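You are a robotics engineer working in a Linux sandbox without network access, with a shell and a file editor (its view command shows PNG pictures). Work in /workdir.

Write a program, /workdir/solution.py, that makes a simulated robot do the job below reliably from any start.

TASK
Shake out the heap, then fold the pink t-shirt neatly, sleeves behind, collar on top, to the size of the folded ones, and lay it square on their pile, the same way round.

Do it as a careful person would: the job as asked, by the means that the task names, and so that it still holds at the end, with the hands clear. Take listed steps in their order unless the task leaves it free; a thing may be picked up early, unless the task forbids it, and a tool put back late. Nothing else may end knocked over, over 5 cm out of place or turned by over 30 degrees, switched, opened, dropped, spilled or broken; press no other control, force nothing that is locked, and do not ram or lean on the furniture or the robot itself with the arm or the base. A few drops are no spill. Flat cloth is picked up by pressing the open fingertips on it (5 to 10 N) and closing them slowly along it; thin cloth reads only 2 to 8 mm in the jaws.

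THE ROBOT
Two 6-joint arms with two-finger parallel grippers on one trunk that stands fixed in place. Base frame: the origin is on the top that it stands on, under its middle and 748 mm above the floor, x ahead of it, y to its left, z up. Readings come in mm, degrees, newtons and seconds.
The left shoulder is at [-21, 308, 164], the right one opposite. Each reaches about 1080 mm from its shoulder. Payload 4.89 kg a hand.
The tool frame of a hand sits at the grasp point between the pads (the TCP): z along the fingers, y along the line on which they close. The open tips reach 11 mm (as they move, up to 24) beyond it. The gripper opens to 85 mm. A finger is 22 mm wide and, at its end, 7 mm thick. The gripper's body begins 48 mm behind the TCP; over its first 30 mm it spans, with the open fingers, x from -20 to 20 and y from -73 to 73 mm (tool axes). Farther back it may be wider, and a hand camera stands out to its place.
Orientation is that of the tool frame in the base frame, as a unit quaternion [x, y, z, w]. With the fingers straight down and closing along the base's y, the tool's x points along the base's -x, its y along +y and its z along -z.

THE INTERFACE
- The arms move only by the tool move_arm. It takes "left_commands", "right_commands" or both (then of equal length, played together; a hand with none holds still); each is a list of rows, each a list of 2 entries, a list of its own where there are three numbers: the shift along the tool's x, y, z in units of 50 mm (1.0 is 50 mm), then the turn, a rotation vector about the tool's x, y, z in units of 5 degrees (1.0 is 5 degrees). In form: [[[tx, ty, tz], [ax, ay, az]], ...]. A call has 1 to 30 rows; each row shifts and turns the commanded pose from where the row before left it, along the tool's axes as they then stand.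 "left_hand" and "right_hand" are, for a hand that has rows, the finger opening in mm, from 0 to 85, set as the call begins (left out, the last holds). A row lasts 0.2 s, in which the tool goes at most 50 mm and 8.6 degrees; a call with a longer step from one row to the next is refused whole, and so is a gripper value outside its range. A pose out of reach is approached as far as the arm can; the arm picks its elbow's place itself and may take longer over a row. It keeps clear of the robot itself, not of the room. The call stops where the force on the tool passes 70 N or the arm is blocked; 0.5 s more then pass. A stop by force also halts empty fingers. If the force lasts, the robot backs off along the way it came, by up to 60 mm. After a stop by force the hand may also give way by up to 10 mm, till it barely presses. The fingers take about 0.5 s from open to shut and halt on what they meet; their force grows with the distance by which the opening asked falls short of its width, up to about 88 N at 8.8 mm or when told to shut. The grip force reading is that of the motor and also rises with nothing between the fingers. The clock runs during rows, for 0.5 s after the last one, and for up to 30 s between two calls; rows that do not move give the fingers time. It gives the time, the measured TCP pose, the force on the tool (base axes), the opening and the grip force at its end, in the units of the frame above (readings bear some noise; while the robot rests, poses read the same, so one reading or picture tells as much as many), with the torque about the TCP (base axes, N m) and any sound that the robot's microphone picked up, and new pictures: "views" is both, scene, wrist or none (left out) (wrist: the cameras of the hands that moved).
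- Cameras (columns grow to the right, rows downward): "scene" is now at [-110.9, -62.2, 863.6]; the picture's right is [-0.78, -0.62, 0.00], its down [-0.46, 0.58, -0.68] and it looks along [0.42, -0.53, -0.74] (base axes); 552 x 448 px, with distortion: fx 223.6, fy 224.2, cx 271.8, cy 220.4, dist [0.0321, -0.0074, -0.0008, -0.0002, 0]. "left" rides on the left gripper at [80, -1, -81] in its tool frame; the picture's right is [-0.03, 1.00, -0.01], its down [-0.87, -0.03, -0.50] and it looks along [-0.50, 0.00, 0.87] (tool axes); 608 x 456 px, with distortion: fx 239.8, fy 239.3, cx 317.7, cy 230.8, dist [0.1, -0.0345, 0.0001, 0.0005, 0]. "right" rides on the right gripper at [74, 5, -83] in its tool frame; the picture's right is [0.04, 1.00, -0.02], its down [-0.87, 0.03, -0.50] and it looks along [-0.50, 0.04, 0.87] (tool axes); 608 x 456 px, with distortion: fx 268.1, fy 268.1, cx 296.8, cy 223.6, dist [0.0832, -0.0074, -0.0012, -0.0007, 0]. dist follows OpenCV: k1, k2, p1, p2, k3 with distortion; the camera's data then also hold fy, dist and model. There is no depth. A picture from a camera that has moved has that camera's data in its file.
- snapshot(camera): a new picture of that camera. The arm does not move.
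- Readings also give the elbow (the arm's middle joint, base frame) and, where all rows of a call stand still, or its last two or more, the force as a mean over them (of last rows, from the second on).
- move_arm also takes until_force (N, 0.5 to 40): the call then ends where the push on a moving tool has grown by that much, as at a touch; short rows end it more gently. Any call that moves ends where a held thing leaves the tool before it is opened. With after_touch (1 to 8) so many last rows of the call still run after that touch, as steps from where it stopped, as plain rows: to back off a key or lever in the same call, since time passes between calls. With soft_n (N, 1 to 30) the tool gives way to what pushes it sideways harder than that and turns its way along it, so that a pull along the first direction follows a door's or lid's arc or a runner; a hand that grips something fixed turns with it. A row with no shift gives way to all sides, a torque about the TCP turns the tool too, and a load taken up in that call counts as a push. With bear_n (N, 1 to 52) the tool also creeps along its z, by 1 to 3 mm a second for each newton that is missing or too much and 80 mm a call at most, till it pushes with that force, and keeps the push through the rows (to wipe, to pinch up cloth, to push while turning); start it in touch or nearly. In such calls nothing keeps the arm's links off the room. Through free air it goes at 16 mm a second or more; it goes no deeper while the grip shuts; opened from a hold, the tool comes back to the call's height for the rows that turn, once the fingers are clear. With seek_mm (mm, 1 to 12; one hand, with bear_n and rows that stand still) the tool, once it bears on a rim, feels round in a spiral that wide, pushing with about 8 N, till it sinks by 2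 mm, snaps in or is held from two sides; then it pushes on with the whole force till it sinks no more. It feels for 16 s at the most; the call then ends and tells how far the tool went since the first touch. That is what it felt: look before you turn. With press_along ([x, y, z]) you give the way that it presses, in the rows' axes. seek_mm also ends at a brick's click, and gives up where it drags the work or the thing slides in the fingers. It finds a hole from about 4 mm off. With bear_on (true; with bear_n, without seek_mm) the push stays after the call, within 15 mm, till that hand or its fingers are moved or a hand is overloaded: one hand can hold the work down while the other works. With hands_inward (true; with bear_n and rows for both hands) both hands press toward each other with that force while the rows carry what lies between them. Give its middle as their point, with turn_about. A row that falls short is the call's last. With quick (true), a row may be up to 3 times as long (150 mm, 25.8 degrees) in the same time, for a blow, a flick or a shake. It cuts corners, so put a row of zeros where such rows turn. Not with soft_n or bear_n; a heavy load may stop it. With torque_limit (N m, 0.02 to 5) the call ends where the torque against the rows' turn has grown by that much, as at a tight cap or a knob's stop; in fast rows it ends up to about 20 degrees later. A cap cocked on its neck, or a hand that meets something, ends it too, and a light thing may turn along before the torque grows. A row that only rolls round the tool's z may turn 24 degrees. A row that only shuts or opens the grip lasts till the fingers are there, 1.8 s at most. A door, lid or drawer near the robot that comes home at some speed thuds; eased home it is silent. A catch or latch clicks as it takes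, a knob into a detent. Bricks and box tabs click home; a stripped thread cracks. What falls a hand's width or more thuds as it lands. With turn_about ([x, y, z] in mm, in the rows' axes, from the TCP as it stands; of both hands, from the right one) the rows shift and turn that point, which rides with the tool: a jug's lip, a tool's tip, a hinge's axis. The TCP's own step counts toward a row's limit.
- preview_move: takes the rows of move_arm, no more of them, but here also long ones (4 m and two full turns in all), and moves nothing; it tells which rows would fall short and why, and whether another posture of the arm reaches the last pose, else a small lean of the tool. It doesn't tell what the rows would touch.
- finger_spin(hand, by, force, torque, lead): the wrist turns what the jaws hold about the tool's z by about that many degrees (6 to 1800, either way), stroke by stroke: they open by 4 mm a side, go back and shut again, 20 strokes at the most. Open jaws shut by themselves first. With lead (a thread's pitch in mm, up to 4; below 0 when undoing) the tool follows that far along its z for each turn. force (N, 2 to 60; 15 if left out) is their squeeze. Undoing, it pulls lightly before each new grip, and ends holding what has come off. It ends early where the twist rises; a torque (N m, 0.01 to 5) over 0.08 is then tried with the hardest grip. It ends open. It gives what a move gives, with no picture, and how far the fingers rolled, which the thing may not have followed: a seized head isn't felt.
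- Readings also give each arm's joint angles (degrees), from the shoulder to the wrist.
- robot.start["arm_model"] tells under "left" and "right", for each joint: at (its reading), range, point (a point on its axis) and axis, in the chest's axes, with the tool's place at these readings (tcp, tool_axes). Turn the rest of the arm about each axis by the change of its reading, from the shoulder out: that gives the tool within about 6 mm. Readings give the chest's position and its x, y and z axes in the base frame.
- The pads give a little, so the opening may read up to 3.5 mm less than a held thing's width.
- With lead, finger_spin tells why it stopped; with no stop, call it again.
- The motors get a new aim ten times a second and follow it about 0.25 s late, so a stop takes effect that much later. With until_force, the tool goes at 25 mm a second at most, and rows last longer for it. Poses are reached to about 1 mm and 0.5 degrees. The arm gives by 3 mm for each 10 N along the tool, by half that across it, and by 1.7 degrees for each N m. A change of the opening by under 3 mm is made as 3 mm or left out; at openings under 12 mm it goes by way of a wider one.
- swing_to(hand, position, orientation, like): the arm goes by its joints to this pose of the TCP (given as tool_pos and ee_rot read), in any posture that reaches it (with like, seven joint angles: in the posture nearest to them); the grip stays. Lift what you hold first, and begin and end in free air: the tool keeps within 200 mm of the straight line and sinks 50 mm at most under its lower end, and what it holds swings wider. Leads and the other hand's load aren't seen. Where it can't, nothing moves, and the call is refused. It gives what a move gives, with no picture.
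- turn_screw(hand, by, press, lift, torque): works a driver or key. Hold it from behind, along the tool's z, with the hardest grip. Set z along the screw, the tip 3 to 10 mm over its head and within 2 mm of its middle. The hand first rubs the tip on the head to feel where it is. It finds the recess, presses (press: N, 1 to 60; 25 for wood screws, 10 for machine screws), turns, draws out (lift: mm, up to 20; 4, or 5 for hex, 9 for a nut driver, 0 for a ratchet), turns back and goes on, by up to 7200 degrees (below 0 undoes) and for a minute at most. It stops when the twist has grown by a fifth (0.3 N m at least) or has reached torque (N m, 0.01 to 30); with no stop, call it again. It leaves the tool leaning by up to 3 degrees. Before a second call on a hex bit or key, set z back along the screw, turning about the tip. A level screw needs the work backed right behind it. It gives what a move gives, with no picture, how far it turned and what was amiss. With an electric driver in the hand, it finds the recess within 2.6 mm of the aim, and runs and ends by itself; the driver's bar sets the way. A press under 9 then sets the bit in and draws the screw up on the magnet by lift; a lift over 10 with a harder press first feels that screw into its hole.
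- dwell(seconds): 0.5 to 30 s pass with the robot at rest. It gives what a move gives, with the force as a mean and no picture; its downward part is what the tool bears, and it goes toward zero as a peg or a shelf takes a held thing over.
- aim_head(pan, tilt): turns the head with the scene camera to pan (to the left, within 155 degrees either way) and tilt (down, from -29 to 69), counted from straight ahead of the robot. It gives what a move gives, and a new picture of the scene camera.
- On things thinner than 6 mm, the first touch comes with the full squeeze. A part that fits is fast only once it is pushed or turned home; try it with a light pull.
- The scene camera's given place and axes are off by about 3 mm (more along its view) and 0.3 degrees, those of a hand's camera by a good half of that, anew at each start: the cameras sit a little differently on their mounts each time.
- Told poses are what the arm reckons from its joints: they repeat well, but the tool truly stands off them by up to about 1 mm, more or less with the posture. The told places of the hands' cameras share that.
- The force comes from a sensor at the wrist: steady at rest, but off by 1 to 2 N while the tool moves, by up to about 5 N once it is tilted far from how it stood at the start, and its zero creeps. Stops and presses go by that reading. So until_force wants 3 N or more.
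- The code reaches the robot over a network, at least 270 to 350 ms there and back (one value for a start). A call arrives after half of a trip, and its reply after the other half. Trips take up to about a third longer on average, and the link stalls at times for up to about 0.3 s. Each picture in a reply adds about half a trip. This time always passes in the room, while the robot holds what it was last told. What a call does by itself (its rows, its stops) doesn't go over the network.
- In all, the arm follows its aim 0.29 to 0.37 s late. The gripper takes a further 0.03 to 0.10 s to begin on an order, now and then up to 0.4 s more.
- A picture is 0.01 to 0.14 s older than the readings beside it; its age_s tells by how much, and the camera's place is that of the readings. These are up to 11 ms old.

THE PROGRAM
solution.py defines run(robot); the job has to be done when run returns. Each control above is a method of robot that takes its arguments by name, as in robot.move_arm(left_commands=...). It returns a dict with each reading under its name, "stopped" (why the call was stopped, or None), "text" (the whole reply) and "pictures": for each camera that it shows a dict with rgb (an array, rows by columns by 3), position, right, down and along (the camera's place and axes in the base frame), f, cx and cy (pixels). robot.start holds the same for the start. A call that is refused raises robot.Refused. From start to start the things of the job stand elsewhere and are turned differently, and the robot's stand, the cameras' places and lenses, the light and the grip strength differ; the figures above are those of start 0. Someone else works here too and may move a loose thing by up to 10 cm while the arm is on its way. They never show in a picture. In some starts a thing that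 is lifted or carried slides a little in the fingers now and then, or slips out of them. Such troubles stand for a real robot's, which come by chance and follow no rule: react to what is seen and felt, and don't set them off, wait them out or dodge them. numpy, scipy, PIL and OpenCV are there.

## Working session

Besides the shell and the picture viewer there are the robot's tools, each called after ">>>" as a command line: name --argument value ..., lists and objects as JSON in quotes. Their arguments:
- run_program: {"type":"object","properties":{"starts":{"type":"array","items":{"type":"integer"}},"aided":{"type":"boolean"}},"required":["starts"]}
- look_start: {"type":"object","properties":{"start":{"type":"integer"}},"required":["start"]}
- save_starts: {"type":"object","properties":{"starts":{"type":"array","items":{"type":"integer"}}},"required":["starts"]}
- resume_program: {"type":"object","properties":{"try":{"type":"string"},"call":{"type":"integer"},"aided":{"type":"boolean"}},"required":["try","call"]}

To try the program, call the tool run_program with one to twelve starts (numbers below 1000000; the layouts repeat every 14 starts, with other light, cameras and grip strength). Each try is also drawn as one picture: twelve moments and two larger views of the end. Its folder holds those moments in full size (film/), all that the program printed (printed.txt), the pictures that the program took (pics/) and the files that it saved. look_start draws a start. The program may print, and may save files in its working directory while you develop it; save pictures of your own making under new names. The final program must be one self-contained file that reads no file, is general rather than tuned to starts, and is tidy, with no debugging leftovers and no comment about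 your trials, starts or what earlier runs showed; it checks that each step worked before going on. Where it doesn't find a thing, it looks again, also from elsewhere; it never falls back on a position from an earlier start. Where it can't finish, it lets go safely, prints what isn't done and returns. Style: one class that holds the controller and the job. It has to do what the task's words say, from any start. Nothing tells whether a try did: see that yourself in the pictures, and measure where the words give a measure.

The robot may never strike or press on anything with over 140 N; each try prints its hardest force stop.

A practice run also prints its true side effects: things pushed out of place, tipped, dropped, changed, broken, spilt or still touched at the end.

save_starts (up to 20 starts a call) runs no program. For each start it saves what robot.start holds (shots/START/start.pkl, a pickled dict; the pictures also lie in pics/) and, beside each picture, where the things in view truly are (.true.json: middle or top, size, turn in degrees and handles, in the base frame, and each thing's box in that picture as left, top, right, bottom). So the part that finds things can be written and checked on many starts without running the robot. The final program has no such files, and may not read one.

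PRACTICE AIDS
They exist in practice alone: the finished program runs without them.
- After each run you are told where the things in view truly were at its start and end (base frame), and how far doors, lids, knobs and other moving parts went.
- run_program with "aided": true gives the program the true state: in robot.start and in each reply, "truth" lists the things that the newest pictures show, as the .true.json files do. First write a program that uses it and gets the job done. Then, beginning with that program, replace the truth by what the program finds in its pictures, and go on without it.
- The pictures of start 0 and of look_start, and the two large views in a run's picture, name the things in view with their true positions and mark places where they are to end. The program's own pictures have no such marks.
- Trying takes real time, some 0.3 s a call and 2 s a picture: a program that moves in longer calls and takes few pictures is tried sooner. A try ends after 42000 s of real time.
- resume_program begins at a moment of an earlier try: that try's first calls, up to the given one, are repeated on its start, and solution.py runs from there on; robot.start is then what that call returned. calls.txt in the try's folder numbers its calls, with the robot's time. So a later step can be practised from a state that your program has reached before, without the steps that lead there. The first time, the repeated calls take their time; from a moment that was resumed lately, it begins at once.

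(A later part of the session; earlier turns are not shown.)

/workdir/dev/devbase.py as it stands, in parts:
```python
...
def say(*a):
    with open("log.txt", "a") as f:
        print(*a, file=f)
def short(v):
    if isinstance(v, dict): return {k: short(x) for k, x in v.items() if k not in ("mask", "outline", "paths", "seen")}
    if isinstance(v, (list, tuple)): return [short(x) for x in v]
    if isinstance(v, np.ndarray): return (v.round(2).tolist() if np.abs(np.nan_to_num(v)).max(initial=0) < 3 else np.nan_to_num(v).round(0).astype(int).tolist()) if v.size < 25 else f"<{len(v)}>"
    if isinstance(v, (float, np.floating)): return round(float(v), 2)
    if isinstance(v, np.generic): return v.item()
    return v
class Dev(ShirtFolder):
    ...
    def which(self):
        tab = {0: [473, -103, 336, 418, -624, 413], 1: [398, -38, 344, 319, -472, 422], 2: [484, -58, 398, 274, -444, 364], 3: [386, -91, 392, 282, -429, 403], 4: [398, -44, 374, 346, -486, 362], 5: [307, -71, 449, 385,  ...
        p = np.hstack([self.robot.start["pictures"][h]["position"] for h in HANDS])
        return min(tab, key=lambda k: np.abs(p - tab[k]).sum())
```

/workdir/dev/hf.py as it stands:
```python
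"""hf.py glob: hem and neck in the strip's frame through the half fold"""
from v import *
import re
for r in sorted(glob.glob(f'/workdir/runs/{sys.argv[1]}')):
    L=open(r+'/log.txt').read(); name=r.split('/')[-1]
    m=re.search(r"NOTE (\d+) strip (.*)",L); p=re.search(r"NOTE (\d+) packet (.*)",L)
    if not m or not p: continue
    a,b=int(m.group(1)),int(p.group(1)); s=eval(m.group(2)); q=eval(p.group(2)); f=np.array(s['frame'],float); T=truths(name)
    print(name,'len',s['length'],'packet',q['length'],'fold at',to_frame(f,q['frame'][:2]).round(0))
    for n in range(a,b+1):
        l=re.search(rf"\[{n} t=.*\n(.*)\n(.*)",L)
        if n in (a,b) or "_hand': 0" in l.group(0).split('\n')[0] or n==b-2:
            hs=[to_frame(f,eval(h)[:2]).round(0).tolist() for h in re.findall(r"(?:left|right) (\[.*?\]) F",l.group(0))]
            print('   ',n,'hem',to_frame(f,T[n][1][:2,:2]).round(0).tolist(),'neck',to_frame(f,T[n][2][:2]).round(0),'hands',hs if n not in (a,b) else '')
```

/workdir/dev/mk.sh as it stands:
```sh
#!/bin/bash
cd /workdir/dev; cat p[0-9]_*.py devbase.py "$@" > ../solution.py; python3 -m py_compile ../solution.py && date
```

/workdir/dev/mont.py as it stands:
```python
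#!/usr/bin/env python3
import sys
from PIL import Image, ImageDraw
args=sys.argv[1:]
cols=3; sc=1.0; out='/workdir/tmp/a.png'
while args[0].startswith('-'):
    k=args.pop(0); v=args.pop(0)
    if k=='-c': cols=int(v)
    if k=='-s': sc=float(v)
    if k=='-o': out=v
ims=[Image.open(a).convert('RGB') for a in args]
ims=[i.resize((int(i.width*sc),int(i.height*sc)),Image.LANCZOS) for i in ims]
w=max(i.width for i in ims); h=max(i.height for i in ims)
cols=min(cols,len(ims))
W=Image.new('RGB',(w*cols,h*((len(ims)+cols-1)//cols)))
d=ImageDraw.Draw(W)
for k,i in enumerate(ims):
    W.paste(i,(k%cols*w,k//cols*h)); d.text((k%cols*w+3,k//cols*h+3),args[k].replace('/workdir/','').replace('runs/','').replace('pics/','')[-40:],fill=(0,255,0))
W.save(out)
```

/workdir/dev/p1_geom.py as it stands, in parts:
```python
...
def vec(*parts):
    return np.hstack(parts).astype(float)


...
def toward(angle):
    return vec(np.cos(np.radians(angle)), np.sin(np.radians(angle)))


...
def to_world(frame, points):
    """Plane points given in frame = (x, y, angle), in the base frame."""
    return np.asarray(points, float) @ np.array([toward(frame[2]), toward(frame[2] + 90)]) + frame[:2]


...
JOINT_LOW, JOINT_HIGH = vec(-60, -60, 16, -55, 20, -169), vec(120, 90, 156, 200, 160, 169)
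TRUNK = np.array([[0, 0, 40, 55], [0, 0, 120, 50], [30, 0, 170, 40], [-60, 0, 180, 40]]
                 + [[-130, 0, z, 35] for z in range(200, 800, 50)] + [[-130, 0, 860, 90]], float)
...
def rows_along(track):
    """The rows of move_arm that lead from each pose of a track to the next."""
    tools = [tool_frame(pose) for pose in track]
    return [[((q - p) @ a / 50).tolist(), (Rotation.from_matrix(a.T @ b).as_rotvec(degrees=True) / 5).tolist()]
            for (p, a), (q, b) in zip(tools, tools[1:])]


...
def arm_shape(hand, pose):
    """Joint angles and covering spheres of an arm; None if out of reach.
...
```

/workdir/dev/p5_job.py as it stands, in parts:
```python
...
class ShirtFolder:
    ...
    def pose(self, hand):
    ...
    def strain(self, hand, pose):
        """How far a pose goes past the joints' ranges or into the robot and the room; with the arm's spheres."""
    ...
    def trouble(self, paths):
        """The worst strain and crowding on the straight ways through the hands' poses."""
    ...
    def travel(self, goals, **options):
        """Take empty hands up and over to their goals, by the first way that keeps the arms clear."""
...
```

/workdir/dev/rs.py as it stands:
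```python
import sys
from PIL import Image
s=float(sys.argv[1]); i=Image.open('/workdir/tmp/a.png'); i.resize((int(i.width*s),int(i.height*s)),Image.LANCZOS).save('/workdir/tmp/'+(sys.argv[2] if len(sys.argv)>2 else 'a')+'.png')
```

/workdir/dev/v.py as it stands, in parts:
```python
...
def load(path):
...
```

View /workdir/tmp/b.png

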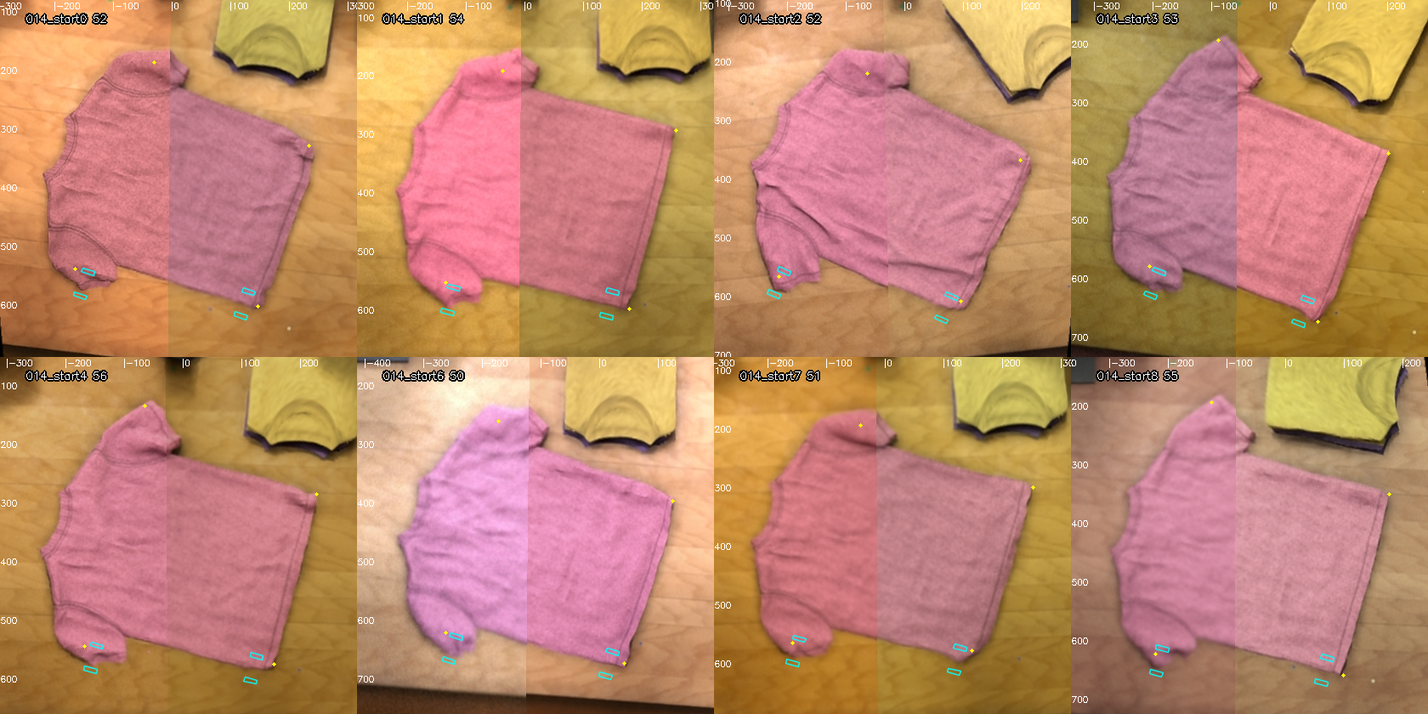

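View /workdir/tmp/a.png

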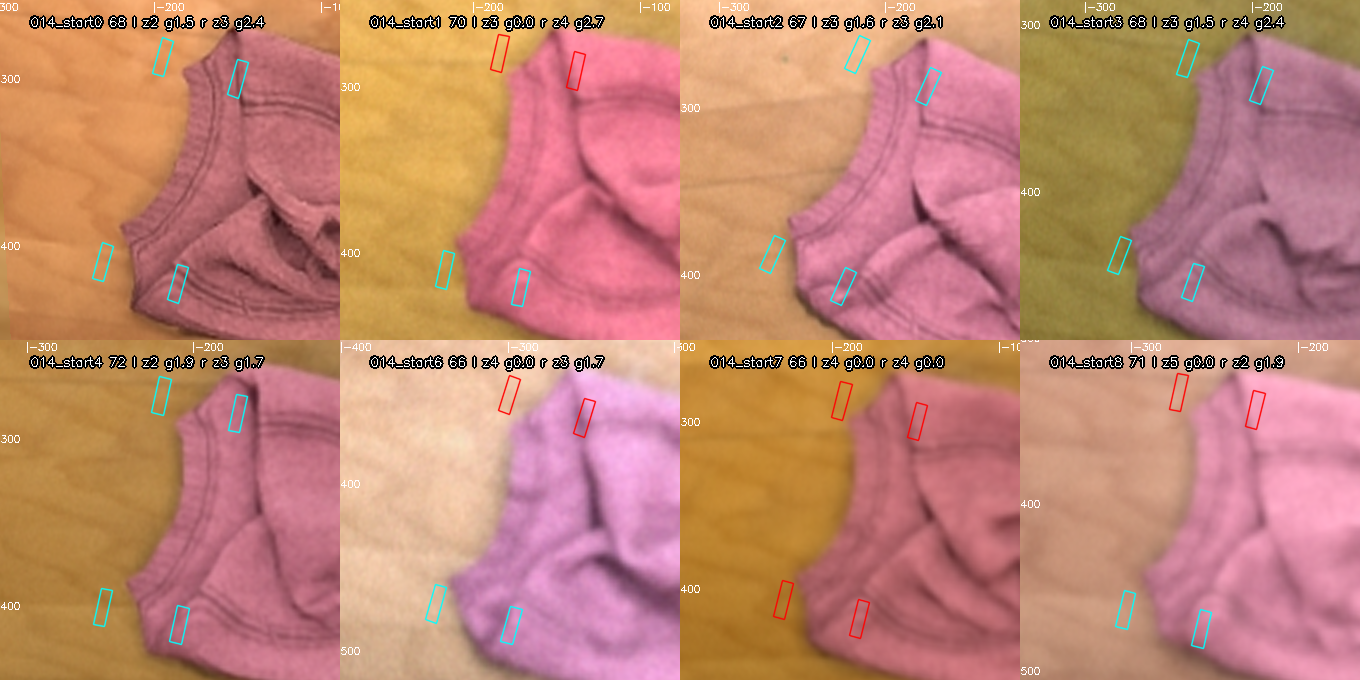

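```bash
cd /workdir/dev; python3 hf.py '014*' | cut -c1-130 | sed 's/\.0//g'; NOLINE=1 MM=0.75 COLS=4 python3 pz.py 014_start0:77 014_start1:83 014_start2:74 014_start3:76 014_start4:81 014_start6:80 014_start7:79 014_start8:84; python3 rs.py 0.85 b; python3 mont.py -c 3 -s 0.8 $(ls ../runs/014_start4/pics/*_right.png | tail -1) $(ls ../runs/014_start4/film/* | tail -1) $(ls ../runs/014_start2/film/* | tail -1)
```

```text
014_start0 len 4164 packet 204 fold at [198.   4.]
    63 hem [[11, -38], [5, 24]] neck [411.  -8.] hands 
    68 hem [[23, -32], [17, 32]] neck [422.  -9.] hands [[412, -62], [413, 66]]
    69 hem [[6, -33], [8, 29]] neck [ 19. -15.] hands [[15, -66], [13, 62]]
    71 hem [[5, -32], [6, 29]] neck [  6. -16.] hands 
014_start1 len 423.29 packet 2236 fold at [203. -13.]
    65 hem [[-1, -34], [8, 21]] neck [420.  -3.] hands 
    70 hem [[17, -30], [28, 25]] neck [433.   2.] hands [[416, -65], [419, 69]]
    75 hem [[32, -39], [41, 17]] neck [432.   2.] hands [[416, -65]]
    76 hem [[11, -39], [23, 16]] neck [24.  0.] hands [[16, -67], [12, 67]]
    78 hem [[11, -39], [23, 16]] neck [-16.  -5.] hands 
014_start2 len 4194 packet 205.12 fold at [196.  -1.]
    63 hem [[10, -44], [10, 29]] neck [413. -13.] hands 
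    67 hem [[22, -38], [24, 36]] neck [427. -13.] hands [[416, -66], [413, 65]]
    68 hem [[3, -40], [4, 38]] neck [ 18. -21.] hands [[13, -70], [16, 63]]
    70 hem [[3, -40], [3, 37]] neck [  2. -23.] hands 
014_start3 len 415.3 packet 214.51 fold at [207.  -1.]
    64 hem [[-7, -40], [16, 32]] neck [414.  -6.] hands 
    68 hem [[7, -37], [31, 41]] neck [420.  -5.] hands [[412, -62], [410, 63]]
    69 hem [[2, -38], [24, 41]] neck [17. -8.] hands [[12, -64], [15, 63]]
    71 hem [[3, -36], [25, 41]] neck [ 3. -3.] hands 
014_start4 len 422.39 packet 210.54 fold at [203.  -5.]
    67 hem [[3, -38], [5, 26]] neck [418.  -1.] hands 
    72 hem [[20, -30], [25, 34]] neck [433.  -2.] hands [[419, -65], [425, 66]]
    73 hem [[2, -29], [7, 37]] neck [6. 1.] hands [[11, -67], [8, 69]]
    75 hem [[0, -29], [7, 37]] neck [2. 4.] hands 
014_start6 len 421.61 packet 214.78 fold at [203. -14.]
    62 hem [[2, -33], [11, 26]] neck [419.  10.] hands 
    66 hem [[18, -33], [24, 23]] neck [428.  17.] hands [[414, -60], [419, 73]]
    71 hem [[36, -45], [42, 11]] neck [429.  15.] hands [[414, -59]]
    72 hem [[6, -41], [16, 17]] neck [8. 9.] hands [[18, -65], [10, 68]]
    74 hem [[7, -41], [16, 16]] neck [-0.  4.] hands 
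014_start7 len 413.81 packet 213.15 fold at [203.   5.]
    62 hem [[-2, -18], [14, 40]] neck [406.  -2.] hands 
    66 hem [[12, -18], [29, 42]] neck [420.  -1.] hands [[406, -62], [411, 62]]
    71 hem [[29, -17], [44, 45]] neck [424.  -1.] hands [[407, -65], [410, 61]]
    72 hem [[18, -23], [30, 46]] neck [28.  1.] hands [[16, -64], [12, 64]]
    74 hem [[17, -25], [31, 45]] neck [ -7. -11.] hands 
014_start8 len 426.51 packet 214.58 fold at [207.  -7.]
    66 hem [[3, -24], [7, 18]] neck [422.  -2.] hands 
    71 hem [[18, -30], [21, 12]] neck [432.   4.] hands [[422, -64], [421, 71]]
    76 hem [[41, -46], [41, -5]] neck [432.   3.] hands [[422, -65]]
    77 hem [[21, -47], [21, -3]] neck [11. -6.] hands [[14, -69], [12, 66]]
    79 hem [[21, -48], [20, -3]] neck [ 1. -8.] hands 
```

View /workdir/tmp/b.png

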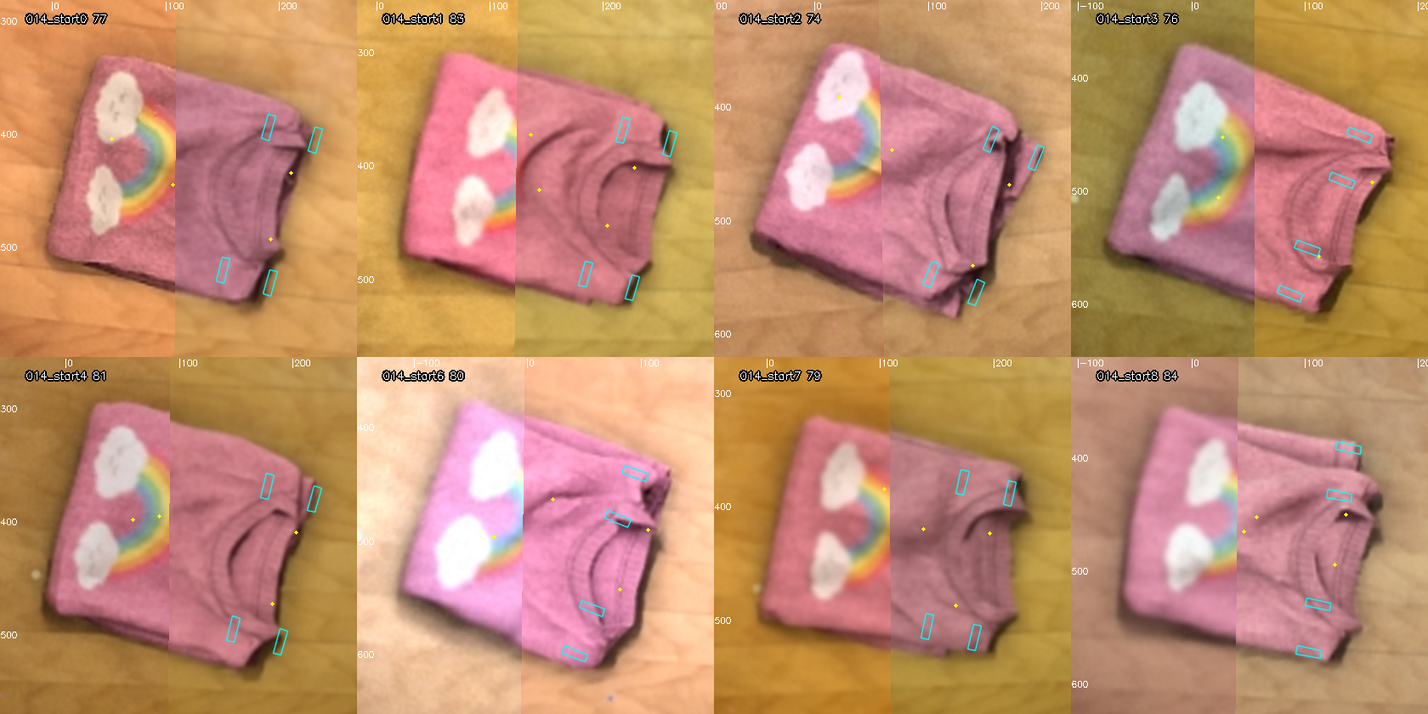

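View /workdir/tmp/a.png

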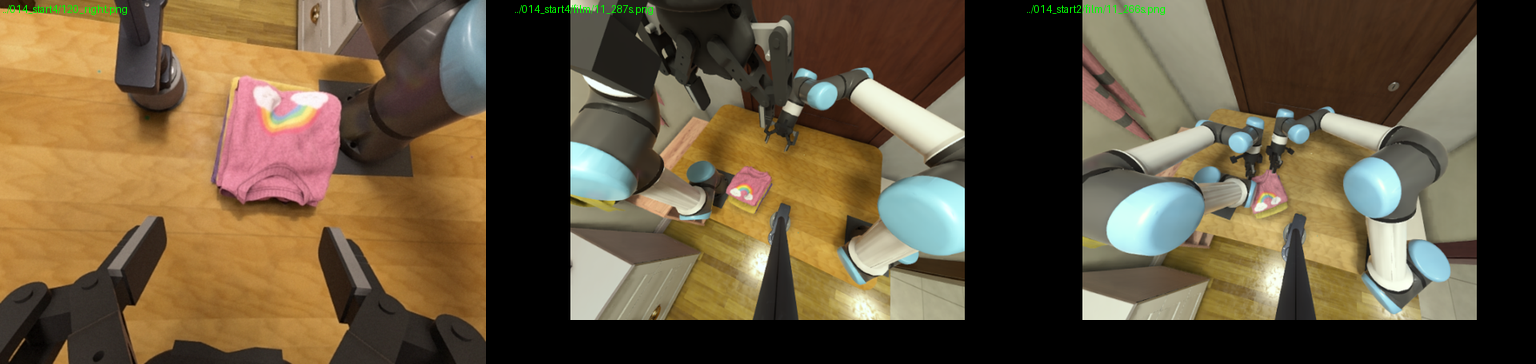

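```bash
cd /workdir/dev; python3 - <<'E'
from PIL import Image
import glob
a=Image.open('/workdir/runs/014_start4/film.png'); print(a.size)
w,h=a.size
b=a.crop((0,h-int(h*0.42),w,h))
p=[Image.open(f).convert('RGB').crop((240,60,560,300)).resize((640,480),Image.LANCZOS) for f in sorted(glob.glob('/workdir/runs/014_start4/pics/*_right.png'))[-2:]]
W=Image.new('RGB',(max(w,1280),b.height+480)); W.paste(b,(0,0)); W.paste(p[0],(0,b.height)); W.paste(p[1],(640,b.height)); W.save('/workdir/tmp/a.png')
E
grep -A22 "^\[77 t" ../runs/014_start2/log.txt | grep -v " T c" | cut -c1-200 | head -12;  grep -A22 "^\[82 t" ../runs/014_start7/log.txt | grep -v " T c" | cut -c1-200 | head -12
```

```text
(1280, 1000)
[77 t=258.5 real=2284] rows=17 {'views': 'wrist'} 
     left [17, 187, 280, -50, -9, 3] F [0.1, -0.4, -0.1] gap 3.9 57.5 j [77, -44, 0, 125, 86, 98, 26]
     right [103, 85, 278, 130, 7, -8] F [-0.5, 0.4, -0.5] gap 8.1 16.0 j [65, -4, 0, 103, 102, 81, -65]
[78 t=263.3 real=2394] rows=17 {'views': 'wrist'} 
     left [156, 300, 47, -50, 25, -16] F [0.2, -2.4, 1.6] gap 3.9 57.7 j [15, -22, 0, 148, 99, 99, -33]
     right [237, 197, 47, 130, 40, -9] F [-1.6, 0.6, 0.2] gap 8.1 16.3 j [48, 36, 0, 89, 102, 55, -90]
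[79 t=265.9 real=2430] rows=9 {'left_hand': 30.0, 'right_hand': 30.0} STOP stopped in row 7 (left hand): the arm was blocked (arm near the robot's body); the commanded pose is now the measured one
     left [170, 314, 61, -50, 31, -3] F [-0.3, -0.2, -0.5] gap 29.9 0.0 j [-3, -25, 0, 147, 92, 95, -52]
     right [252, 210, 62, 130, 34, -2] F [0.2, -0.2, 0.0] gap 29.9 0.1 j [50, 37, 0, 81, 96, 63, -85]
     TEXT stops so far: 1
     TEXT stopped in row 7 (left hand): the arm was blocked (arm near the robot's body); the commanded pose is now the measured one
Traceback (most recent call last):
[82 t=262.1 real=2105] rows=20 {'views': 'wrist'} 
     left [-4, 271, 283, -85, -10, -1] F [0.2, -0.2, -0.2] gap 4.4 41.6 j [81, -53, 0, 125, 73, 100, -4]
     right [9, 141, 284, 95, 1, -10] F [0.4, 1.3, -0.3] gap 5.3 41.8 j [80, 2, 0, 97, 109, 87, -15]
[83 t=265.9 real=2201] rows=20 {'views': 'wrist'} 
     left [124, 281, 134, -85, 8, -9] F [-0.4, 0.1, -0.3] gap 4.4 41.8 j [21, -51, 0, 144, 82, 96, -63]
     right [139, 150, 128, 95, 17, -9] F [0.7, 2.7, 0.4] gap 5.3 42.0 j [60, 13, 0, 107, 119, 71, -35]
     TEXT left hand out of reach, approached as far as the arm can: row 13 (row 13: the arm would meet the robot's body; short by 9.0 mm and 7.0 degrees)
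[84 t=267.3 real=2241] rows=6 {'views': 'wrist'} 
     left [123, 281, 134, -85, 8, -9] F [-0.5, -0.3, -0.6] gap 4.4 41.1 j [21, -51, 0, 144, 82, 96, -63]
     right [148, 150, 115, 95, 18, -9] F [0.9, 2.8, 0.9] gap 5.3 42.0 j [58, 15, 0, 107, 120, 70, -37]
     TEXT left hand out of reach, approached as far as the arm can: row 1 (row 1: the arm would meet the robot's body; short by 19.0 mm and 6.0 degrees)
[85 t=268.9 real=2284] rows=6 {'views': 'wrist'} 
```

View /workdir/tmp/a.png

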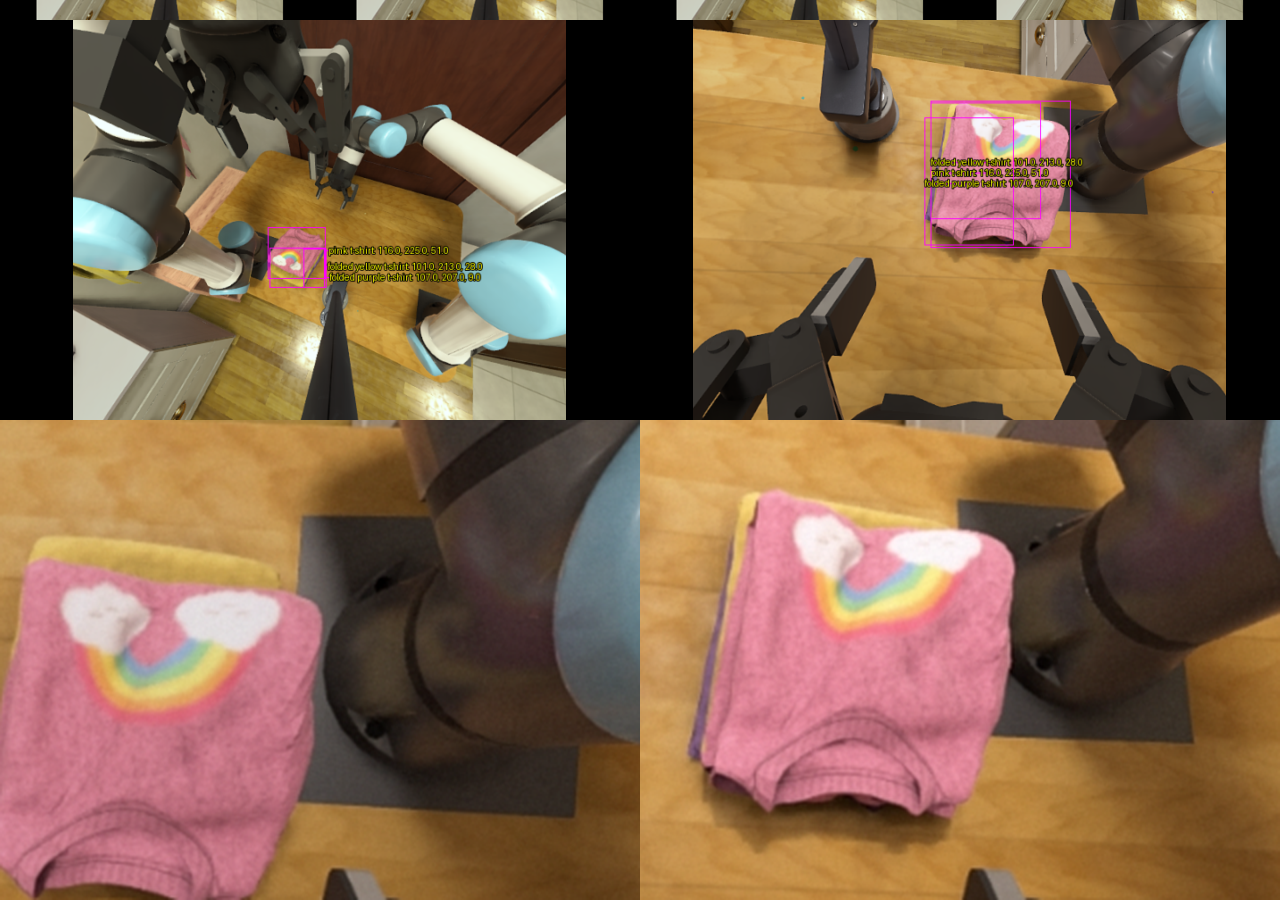

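```bash
cd /workdir/dev; cat > x8.py <<'E'
def run(robot):
    j = Dev(robot)
    k = j.which(); rng = np.random.default_rng(k); out = []
    U = lambda a, b: rng.uniform(a, b)
    lean = lambda m=45: U(0, m) * toward(U(0, 360))
    mode = k % 4
    j.travel({"left": vec(350, 250, 300, 0, 0, 0), "right": vec(350, -50 if mode else -400, 300, 90, 0, 0)}, opening=30 if k < 8 else 0)
    def free(h, p):
        return j.strain(h, p)[0] == 0
    def inrange(h, p):
        s = arm_shape(h, p)
        return s is not None and (s[0] > JOINT_LOW).all() and (s[0] < JOINT_HIGH + [0, 0, 5, 0, 0, 0]).all()
    t0 = time.time()
    while len(out) < 90 and time.time() - t0 < 500:
        if mode == 0:      # left hand toward its own base
            b = {"left": vec(U(0, 200), U(230, 380), U(40, 280), U(-130, 110), lean())}
            a = {"left": b["left"] + vec(150 * toward(U(-80, 10)), U(0, 60), 0, 0, 0)}
        elif mode == 1:    # both over the pile
            f = vec(U(0, 260), U(120, 260), U(-30, 85)); z = U(45, 300)
            b = {"left": vec(to_world(f, [0, 66]), z, f[2] + rng.choice([-90, 90]), lean()), "right": vec(to_world(f, [0, -66]), z, f[2] + rng.choice([-90, 90]), lean())}
            a = {"left": b["left"] + vec(100, 0, 50, 0, 0, 0), "right": b["right"] + vec(100, -160, 50, 0, 0, 0)}
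        elif mode == 2:    # both at the half fold / packet
            f = vec(U(320, 450), U(-300, 230), U(-115, -95)); z = U(0, 150)
            b = {"left": vec(to_world(f, [0, -35]), z, f[2] + rng.choice([-90, 90, 90]), lean(12)), "right": vec(to_world(f, [0, 35]), z, f[2] + rng.choice([270, 270, 90]), lean(12))}
            a = {"left": b["left"] + vec(-60, 30, 0, 0, 0, 0), "right": b["right"] + vec(100, -40, 0, 0, 0, 0)}
        else:              # right hand toward the trunk
            b = {"right": vec(U(-120, 120), U(-20, 160), U(40, 300), U(-30, 180), lean())}
            a = {"right": b["right"] + vec(220, U(-60, 0), U(0, 100), 0, 0, 0)}
            a["left"] = b["left"] = vec(350, 500, 300, 0, 0, 0)
        if not all(free(h, a[h]) and inrange(h, b[h]) for h in a): continue
        if j.trouble({h: [j.pose(h), a[h]] for h in a}) > 15: continue
        if j.trouble({h: [a[h], b[h]] for h in a}) < 60: continue
        tr = {h: np.vstack([np.linspace(j.pose(h), a[h], 5)[:-1], np.linspace(a[h], b[h], 26)]) for h in a}
        try:
            r = robot.preview_move(**{h + "_commands": rows_along(t) for h, t in tr.items()})
            out.append((tr, r["text"]))
        except robot.Refused as e:
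            out.append((tr, "REFUSED " + str(e)))
    pickle.dump(out, open("prev.pkl", "wb"))
    say({k: v for k, v in r.items() if k != "pictures"})
E
./mk.sh x8.py
```

```text
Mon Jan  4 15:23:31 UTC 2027
```

>>> run_program --starts '[0,1,2,3,4,5,6,7,8,9,10,12]' --aided true

```text
start 0: the program ran to its end; ended at 42 s after 91 calls; force stops 0; side effects: none; picture: runs/015_start0/film.png
truly, at the start (base frame, mm): pink t-shirt middle [313.0, -429.0, 23.0], its own corners (two of the hem, then the upper outer ends) [[319.0, -508.0, -7.0], [309.0, -435.0, -7.0], [410.0, -377.0, -7.0], [237.0, -485.0, -7.0]], the middle of its top edge [334.0, -344.0, -3.0], 20% lying open
truly, at the end (base frame, mm): pink t-shirt middle [313.0, -429.0, 23.0], its own corners (two of the hem, then the upper outer ends) [[319.0, -508.0, -7.0], [309.0, -435.0, -7.0], [410.0, -377.0, -7.0], [237.0, -485.0, -7.0]], the middle of its top edge [334.0, -344.0, -3.0], 20% lying open; folded yellow t-shirt middle [102.0, 186.0, 21.0]; folded purple t-shirt middle [107.0, 179.0, 1.0]

start 1: the program ran to its end; ended at 36 s after 91 calls; force stops 0; side effects: none; picture: runs/015_start1/film.png
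truly, at the start (base frame, mm): pink t-shirt middle [371.0, -324.0, 28.0], its own corners (two of the hem, then the upper outer ends) [[369.0, -403.0, -2.0], [366.0, -330.0, -2.0], [473.0, -282.0, -3.0], [289.0, -372.0, -3.0]], the middle of its top edge [400.0, -242.0, 1.0], 21% lying open
truly, at the end (base frame, mm): pink t-shirt middle [371.0, -324.0, 28.0], its own corners (two of the hem, then the upper outer ends) [[369.0, -403.0, -2.0], [366.0, -330.0, -2.0], [473.0, -282.0, -3.0], [289.0, -372.0, -3.0]], the middle of its top edge [400.0, -242.0, 1.0], 21% lying open; folded yellow t-shirt middle [96.0, 221.0, 26.0]; folded purple t-shirt middle [102.0, 216.0, 6.0]

start 2: the program ran to its end; ended at 39 s after 91 calls; force stops 0; side effects: none; picture: runs/015_start2/film.png
truly, at the start (base frame, mm): pink t-shirt middle [406.0, -269.0, 28.0], its own corners (two of the hem, then the upper outer ends) [[429.0, -345.0, -2.0], [404.0, -276.0, -2.0], [491.0, -198.0, -3.0], [344.0, -340.0, -3.0]], the middle of its top edge [409.0, -182.0, 1.0], 21% lying open
truly, at the end (base frame, mm): pink t-shirt middle [406.0, -269.0, 28.0], its own corners (two of the hem, then the upper outer ends) [[429.0, -345.0, -2.0], [404.0, -276.0, -2.0], [491.0, -198.0, -3.0], [344.0, -340.0, -3.0]], the middle of its top edge [409.0, -182.0, 1.0], 21% lying open; folded yellow t-shirt middle [135.0, 198.0, 26.0]; folded purple t-shirt middle [143.0, 198.0, 6.0]

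start 3: the program ran to its end; ended at 38 s after 91 calls; force stops 0; side effects: none; picture: runs/015_start3/film.png
truly, at the start (base frame, mm): pink t-shirt middle [396.0, -392.0, 25.0], its own corners (two of the hem, then the upper outer ends) [[393.0, -472.0, -5.0], [391.0, -399.0, -5.0], [498.0, -352.0, -6.0], [314.0, -440.0, -6.0]], the middle of its top edge [426.0, -311.0, -2.0], 20% lying open
truly, at the end (base frame, mm): pink t-shirt middle [396.0, -392.0, 25.0], its own corners (two of the hem, then the upper outer ends) [[393.0, -472.0, -5.0], [391.0, -399.0, -5.0], [498.0, -352.0, -6.0], [314.0, -440.0, -6.0]], the middle of its top edge [426.0, -311.0, -2.0], 20% lying open; folded yellow t-shirt middle [183.0, 161.0, 23.0]; folded purple t-shirt middle [186.0, 153.0, 3.0]

start 4: the program ran to its end; ended at 36 s after 91 calls; force stops 0; side effects: none; picture: runs/015_start4/film.png
truly, at the start (base frame, mm): pink t-shirt middle [305.0, -340.0, 32.0], its own corners (two of the hem, then the upper outer ends) [[322.0, -417.0, 1.0], [302.0, -347.0, 1.0], [394.0, -274.0, 1.0], [238.0, -407.0, 1.0]], the middle of its top edge [313.0, -253.0, 5.0], 21% lying open
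truly, at the end (base frame, mm): pink t-shirt middle [305.0, -340.0, 32.0], its own corners (two of the hem, then the upper outer ends) [[322.0, -417.0, 1.0], [302.0, -347.0, 1.0], [394.0, -274.0, 1.0], [238.0, -407.0, 1.0]], the middle of its top edge [313.0, -253.0, 5.0], 21% lying open; folded yellow t-shirt middle [101.0, 213.0, 30.0]; folded purple t-shirt middle [106.0, 207.0, 10.0]

start 5: the program ran to its end; ended at 32 s after 91 calls; force stops 0; side effects: none; picture: runs/015_start5/film.png
truly, at the start (base frame, mm): pink t-shirt middle [375.0, -337.0, 30.0], its own corners (two of the hem, then the upper outer ends) [[378.0, -416.0, -1.0], [372.0, -344.0, -1.0], [475.0, -290.0, -1.0], [297.0, -390.0, -1.0]], the middle of its top edge [400.0, -254.0, 3.0], 21% lying open
truly, at the end (base frame, mm): pink t-shirt middle [375.0, -337.0, 30.0], its own corners (two of the hem, then the upper outer ends) [[378.0, -416.0, -1.0], [372.0, -344.0, -1.0], [475.0, -290.0, -1.0], [297.0, -390.0, -1.0]], the middle of its top edge [400.0, -254.0, 3.0], 21% lying open; folded yellow t-shirt middle [126.0, 185.0, 28.0]; folded purple t-shirt middle [135.0, 184.0, 8.0]

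start 6: the program ran to its end; ended at 42 s after 91 calls; force stops 0; side effects: none; picture: runs/015_start6/film.png
truly, at the start (base frame, mm): pink t-shirt middle [345.0, -441.0, 24.0], its own corners (two of the hem, then the upper outer ends) [[362.0, -518.0, -6.0], [343.0, -448.0, -6.0], [436.0, -377.0, -7.0], [278.0, -506.0, -7.0]], the middle of its top edge [355.0, -355.0, -3.0], 21% lying open; folded yellow t-shirt middle [197.0, 39.0, 22.0]; folded purple t-shirt middle [203.0, 33.0, 2.0]
truly, at the end (base frame, mm): pink t-shirt middle [345.0, -441.0, 24.0], its own corners (two of the hem, then the upper outer ends) [[362.0, -518.0, -6.0], [343.0, -448.0, -6.0], [436.0, -377.0, -7.0], [278.0, -506.0, -7.0]], the middle of its top edge [355.0, -355.0, -3.0], 21% lying open; folded yellow t-shirt middle [197.0, 39.0, 22.0]; folded purple t-shirt middle [203.0, 33.0, 2.0]

start 7: the program ran to its end; ended at 32 s after 91 calls; force stops 0; side effects: none; picture: runs/015_start7/film.png
truly, at the start (base frame, mm): pink t-shirt middle [423.0, -299.0, 26.0], its own corners (two of the hem, then the upper outer ends) [[422.0, -379.0, -5.0], [419.0, -306.0, -5.0], [524.0, -256.0, -5.0], [343.0, -349.0, -5.0]], the middle of its top edge [450.0, -217.0, -1.0], 21% lying open
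truly, at the end (base frame, mm): pink t-shirt middle [423.0, -299.0, 26.0], its own corners (two of the hem, then the upper outer ends) [[422.0, -379.0, -5.0], [419.0, -306.0, -5.0], [524.0, -256.0, -5.0], [343.0, -349.0, -5.0]], the middle of its top edge [450.0, -217.0, -1.0], 21% lying open; folded yellow t-shirt middle [101.0, 212.0, 24.0]; folded purple t-shirt middle [107.0, 207.0, 4.0]

start 8: the program ran to its end; ended at 36 s after 91 calls; force stops 0; side effects: none; picture: runs/015_start8/film.png
truly, at the start (base frame, mm): pink t-shirt middle [303.0, -522.0, 27.0], its own corners (two of the hem, then the upper outer ends) [[319.0, -599.0, -4.0], [301.0, -529.0, -4.0], [394.0, -459.0, -4.0], [235.0, -587.0, -4.0]], the middle of its top edge [314.0, -435.0, 0.0], 20% lying open
truly, at the end (base frame, mm): pink t-shirt middle [303.0, -522.0, 27.0], its own corners (two of the hem, then the upper outer ends) [[319.0, -599.0, -4.0], [301.0, -529.0, -4.0], [394.0, -459.0, -4.0], [235.0, -587.0, -4.0]], the middle of its top edge [314.0, -435.0, 0.0], 20% lying open; folded yellow t-shirt middle [171.0, 92.0, 25.0]; folded purple t-shirt middle [177.0, 98.0, 5.0]

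start 9: the program ran to its end; ended at 38 s after 91 calls; force stops 0; side effects: none; picture: runs/015_start9/film.png
truly, at the start (base frame, mm): pink t-shirt middle [326.0, -348.0, 22.0], its own corners (two of the hem, then the upper outer ends) [[357.0, -421.0, -8.0], [325.0, -355.0, -8.0], [402.0, -268.0, -9.0], [272.0, -426.0, -9.0]], the middle of its top edge [318.0, -261.0, -5.0], 21% lying open
truly, at the end (base frame, mm): pink t-shirt middle [326.0, -348.0, 22.0], its own corners (two of the hem, then the upper outer ends) [[357.0, -421.0, -8.0], [325.0, -355.0, -8.0], [402.0, -268.0, -9.0], [272.0, -426.0, -9.0]], the middle of its top edge [318.0, -261.0, -5.0], 21% lying open; folded yellow t-shirt middle [113.0, 210.0, 20.0]; folded purple t-shirt middle [120.0, 205.0, 0.0]

start 10: the program ran to its end; ended at 40 s after 91 calls; force stops 0; side effects: none; picture: runs/015_start10/film.png
truly, at the start (base frame, mm): pink t-shirt middle [310.0, -321.0, 30.0], its own corners (two of the hem, then the upper outer ends) [[309.0, -400.0, 0.0], [306.0, -328.0, 0.0], [413.0, -279.0, 0.0], [230.0, -370.0, 0.0]], the middle of its top edge [339.0, -239.0, 4.0], 20% lying open
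truly, at the end (base frame, mm): pink t-shirt middle [310.0, -321.0, 30.0], its own corners (two of the hem, then the upper outer ends) [[309.0, -400.0, 0.0], [306.0, -328.0, 0.0], [413.0, -279.0, 0.0], [230.0, -370.0, 0.0]], the middle of its top edge [339.0, -239.0, 4.0], 20% lying open; folded yellow t-shirt middle [102.0, 169.0, 28.0]; folded purple t-shirt middle [109.0, 164.0, 8.0]

start 12: the program ran to its end; ended at 37 s after 91 calls; force stops 0; side effects: none; picture: runs/015_start12/film.png
truly, at the start (base frame, mm): pink t-shirt middle [273.0, -410.0, 22.0], its own corners (two of the hem, then the upper outer ends) [[268.0, -489.0, -8.0], [269.0, -417.0, -8.0], [377.0, -373.0, -8.0], [190.0, -455.0, -8.0]], the middle of its top edge [306.0, -330.0, -4.0], 21% lying open
truly, at the end (base frame, mm): pink t-shirt middle [273.0, -410.0, 22.0], its own corners (two of the hem, then the upper outer ends) [[268.0, -489.0, -8.0], [269.0, -417.0, -8.0], [377.0, -373.0, -8.0], [190.0, -455.0, -8.0]], the middle of its top edge [306.0, -330.0, -4.0], 21% lying open; folded yellow t-shirt middle [44.0, 178.0, 20.0]; folded purple t-shirt middle [49.0, 172.0, 0.0]
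```

```bash
cd /workdir/dev; tail -1 ../runs/015_start0/log.txt | cut -c1-900; python3 - <<'E'
import pickle,glob,re,collections
for k in (0,1,2,3):
    o=pickle.load(open(f'/workdir/runs/015_start{k}/prev.pkl','rb'))
    c=collections.Counter(re.sub(r'[-\d.]+','N',t)[:170] for _,t in o)
    print(k); [print('   ',n,repr(t)) for t,n in c.most_common(4)]
E
```

```text
{'stopped': None, 'text': "left hand would fall short: row 19, 20, 21, 22, 23, 24, 25, 26, 27, 28, 29 (row 19: the arm would meet the robot's body; short by 5.0 mm and 0.0 degrees; no clear posture reaches the last pose from here; it does with the tool turned by [27.0, 4.0, -13.0] degrees about the base axes)", 'left hand would fall short': "row 19, 20, 21, 22, 23, 24, 25, 26, 27, 28, 29 (row 19: the arm would meet the robot's body; short by 5.0 mm and 0.0 degrees; no clear posture reaches the last pose from here; it does with the tool turned by [27.0, 4.0, -13.0] degrees about the base axes)", 'truth': [{'name': 'pink t-shirt', 'centre': [313.0, -429.0, 23.0], 'corners': [[355.0, -328.0, -7.0], [215.0, -502.0, -5.0], [264.0, -530.0, -5.0], [430.0, -378.0, 0.0]], 'top_z': 103.0, 'own_corners': [[319.0, -508.0, -7.0], [309.0, -435.0, -7.0], [410.0, -377.0, -7.0], [237.0, -485.0, -7.0]], '
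0
    22 'every row is in reach'
    7 "left hand would fall short: row N, N, N, N, N, N (row N: the arm would meet the robot's body; short by N mm and N degrees; no clear posture reaches the last pose from her"
    6 "left hand would fall short: row N, N, N (row N: the arm would meet the robot's body; short by N mm and N degrees; no clear posture reaches the last pose from here; it doe"
    6 "left hand would fall short: row N, N (row N: the arm would meet the robot's body; short by N mm and N degrees; no clear posture reaches the last pose from here; it does w"
1
    49 'every row is in reach'
    4 "left hand would fall short: row N, N, N (row N: the arm would meet the robot's body; short by N mm and N degrees; no clear posture reaches the last pose from here; it doe"
    3 'left hand would fall short: row N, N, N, N, N, N, N, N, N, N, N, N, N, N, N, N, N, N, N, N, N, N, N, N, N, N (row N: joint N at its end (N is at the shoulder); short by N'
    3 "left hand would fall short: row N, N, N, N, N, N, N (row N: the arm would meet the robot's body; short by N mm and N degrees; no clear posture reaches the last pose from "
2
    78 'every row is in reach'
    12 'right hand would fall short: row N (row N: the arm would meet the other arm; short by N mm and N degrees; another posture of the arm reaches the last pose)'
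3
    18 'every row is in reach'
    6 "right hand would fall short: row N, N, N, N, N, N, N, N, N, N (row N: the arm would meet the robot's body; short by N mm and N degrees; no clear posture reaches the last "
    5 'right hand would fall short: row N, N, N, N, N, N, N, N, N, N, N, N, N, N, N, N, N, N, N (row N: the arm would meet the other arm; short by N mm and N degrees; no clear p'
    3 "right hand would fall short: row N, N, N, N, N (row N: the arm would meet the robot's body; short by N mm and N degrees; no clear posture reaches the last pose from here;"
```

```bash
cd /workdir/dev; cat > cal.py <<'E'
from v import *
import re,collections
B=[];OK=[]
for f in sorted(glob.glob('/workdir/runs/015*/prev.pkl')):
    k=int(re.search(r'start(\d+)',f).group(1))
    for tr,t in pickle.load(open(f,'rb')):
        ms=[(int(m.group(2)),m.group(1),m.group(3),float(m.group(4))) for m in re.finditer(r'(left|right) hand would fall short.*?\(row (\d+): (.*?); short by ([\d.]+)',t)]
        if not ms: OK.append((k,tr,29)); continue
        n,h,why,d=min(ms); OK.append((k,tr,n-2))
        if n<6: continue
        st=np.linalg.norm((tr[h][n]-tr[h][n-1])[:3]); s=n-min(d/max(st,1e-3),3)
        B.append((k,h,why,{g:interpolate.interp1d(np.arange(30),q,axis=0)(s) for g,q in tr.items()}))
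NI=['foot']*3+['sh']*3+['up']*8+['el']*3; NO=['fore']*8+['w1']*3+['body']*5+['tip']*2+['link']*3+['cam']*2
def near(a,b,na,nb):
    D=distance.cdist(a[:,:3],b[:,:3])-a[:,3:]-b[:,3]; i,j=np.unravel_index(D.argmin(),D.shape); return D[i,j],na[i],nb[j]
if __name__=='__main__':
    R=collections.defaultdict(list)
    for k,h,why,p in B:
        S={g:arm_shape(g,q) for g,q in p.items()}
        if S[h] is None: continue
        j,i,o=S[h]
        if 'body' in why:
            r=min(near(o[8:],i[:-3],NO[8:],NI),near(np.vstack([i,o]),TRUNK,NI+NO,[f'T{n}' for n in range(30)]))
            R[h,'body',r[1],r[2]].append(r[0])
        elif 'other' in why:
            r=near(np.vstack(S['left'][1:]),np.vstack(S['right'][1:]),NI+NO,NI+NO); R['other',r[1],r[2]].append(r[0])
        else: R[h,why[:24]].append(j[{'1':0,'2':1,'4':2,'5':3,'6':4,'7':5}.get(why[6],0)])
    for k,v in sorted(R.items()): print(k,len(v),np.percentile(v,[0,25,50,75,100]).round())
E
python3 cal.py
```

```text
('left', 'body', 'body', 'T10') 1 [27. 27. 27. 27. 27.]
('left', 'body', 'body', 'sh') 1 [27. 27. 27. 27. 27.]
('left', 'body', 'cam', 'foot') 4 [-3.  1.  5. 12. 23.]
('left', 'body', 'cam', 'sh') 51 [-11.   2.   5.   9.  29.]
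('left', 'body', 'link', 'foot') 2 [ 7.  9. 11. 13. 14.]
('left', 'body', 'link', 'sh') 67 [ 3. 17. 20. 24. 32.]
('left', 'body', 'tip', 'foot') 23 [-1.  5.  9. 15. 22.]
('left', 'body', 'tip', 'sh') 137 [-6. 12. 17. 21. 32.]
('left', 'body', 'tip', 'up') 5 [22. 22. 23. 24. 26.]
('left', 'body', 'w1', 'foot') 5 [33. 33. 34. 34. 35.]
('left', 'joint 6 at its end (1 is') 3 [115. 118. 121. 125. 128.]
('other', 'body', 'body') 37 [-14. -10.  -7.  -5.  -1.]
('other', 'body', 'cam') 19 [-61. -36. -24. -19. -10.]
('other', 'body', 'link') 1 [-28. -28. -28. -28. -28.]
('other', 'body', 'w1') 21 [-16.  -6.   9.  11.  12.]
('other', 'cam', 'body') 10 [-65. -45. -27. -17. -12.]
('other', 'cam', 'cam') 1 [-21. -21. -21. -21. -21.]
('other', 'cam', 'link') 2 [-28. -27. -26. -25. -24.]
('other', 'cam', 'tip') 1 [-12. -12. -12. -12. -12.]
('other', 'el', 'body') 29 [12. 26. 31. 42. 47.]
('other', 'el', 'w1') 2 [24. 27. 31. 34. 37.]
('other', 'link', 'cam') 3 [-28. -23. -18. -16. -14.]
('other', 'sh', 'body') 1 [27. 27. 27. 27. 27.]
('other', 'up', 'body') 41 [-9.  0. 15. 28. 45.]
('other', 'up', 'cam') 3 [ 2. 13. 24. 25. 26.]
('other', 'up', 'link') 2 [-1.  1.  3.  5.  7.]
('other', 'w1', 'body') 5 [-7. -3. -2.  2. 10.]
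('other', 'w1', 'w1') 3 [-14. -12. -10.   5.  20.]
('right', 'body', 'body', 'T10') 3 [10. 11. 13. 14. 15.]
('right', 'body', 'body', 'T11') 3 [-0.  3.  5. 26. 46.]
('right', 'body', 'body', 'T2') 12 [-54. -47. -41. -22.   2.]
('right', 'body', 'body', 'T9') 2 [33. 33. 34. 34. 34.]
('right', 'body', 'cam', 'T1') 1 [-31. -31. -31. -31. -31.]
('right', 'body', 'cam', 'T2') 9 [-26. -17.  -1.  22.  39.]
('right', 'body', 'cam', 'T8') 2 [26. 29. 32. 34. 37.]
('right', 'body', 'cam', 'T9') 1 [30. 30. 30. 30. 30.]
('right', 'body', 'link', 'T2') 10 [-41. -25. -10.   7.  16.]
('right', 'body', 'link', 'T3') 1 [24. 24. 24. 24. 24.]
('right', 'body', 'link', 'T7') 2 [52. 52. 52. 53. 53.]
('right', 'body', 'tip', 'T1') 1 [-23. -23. -23. -23. -23.]
('right', 'body', 'tip', 'T2') 28 [-62. -27. -19.  16.  43.]
('right', 'body', 'w1', 'T9') 1 [31. 31. 31. 31. 31.]
('right', 'joint 6 at its end (1 is') 4 [68. 70. 72. 77. 88.]
```

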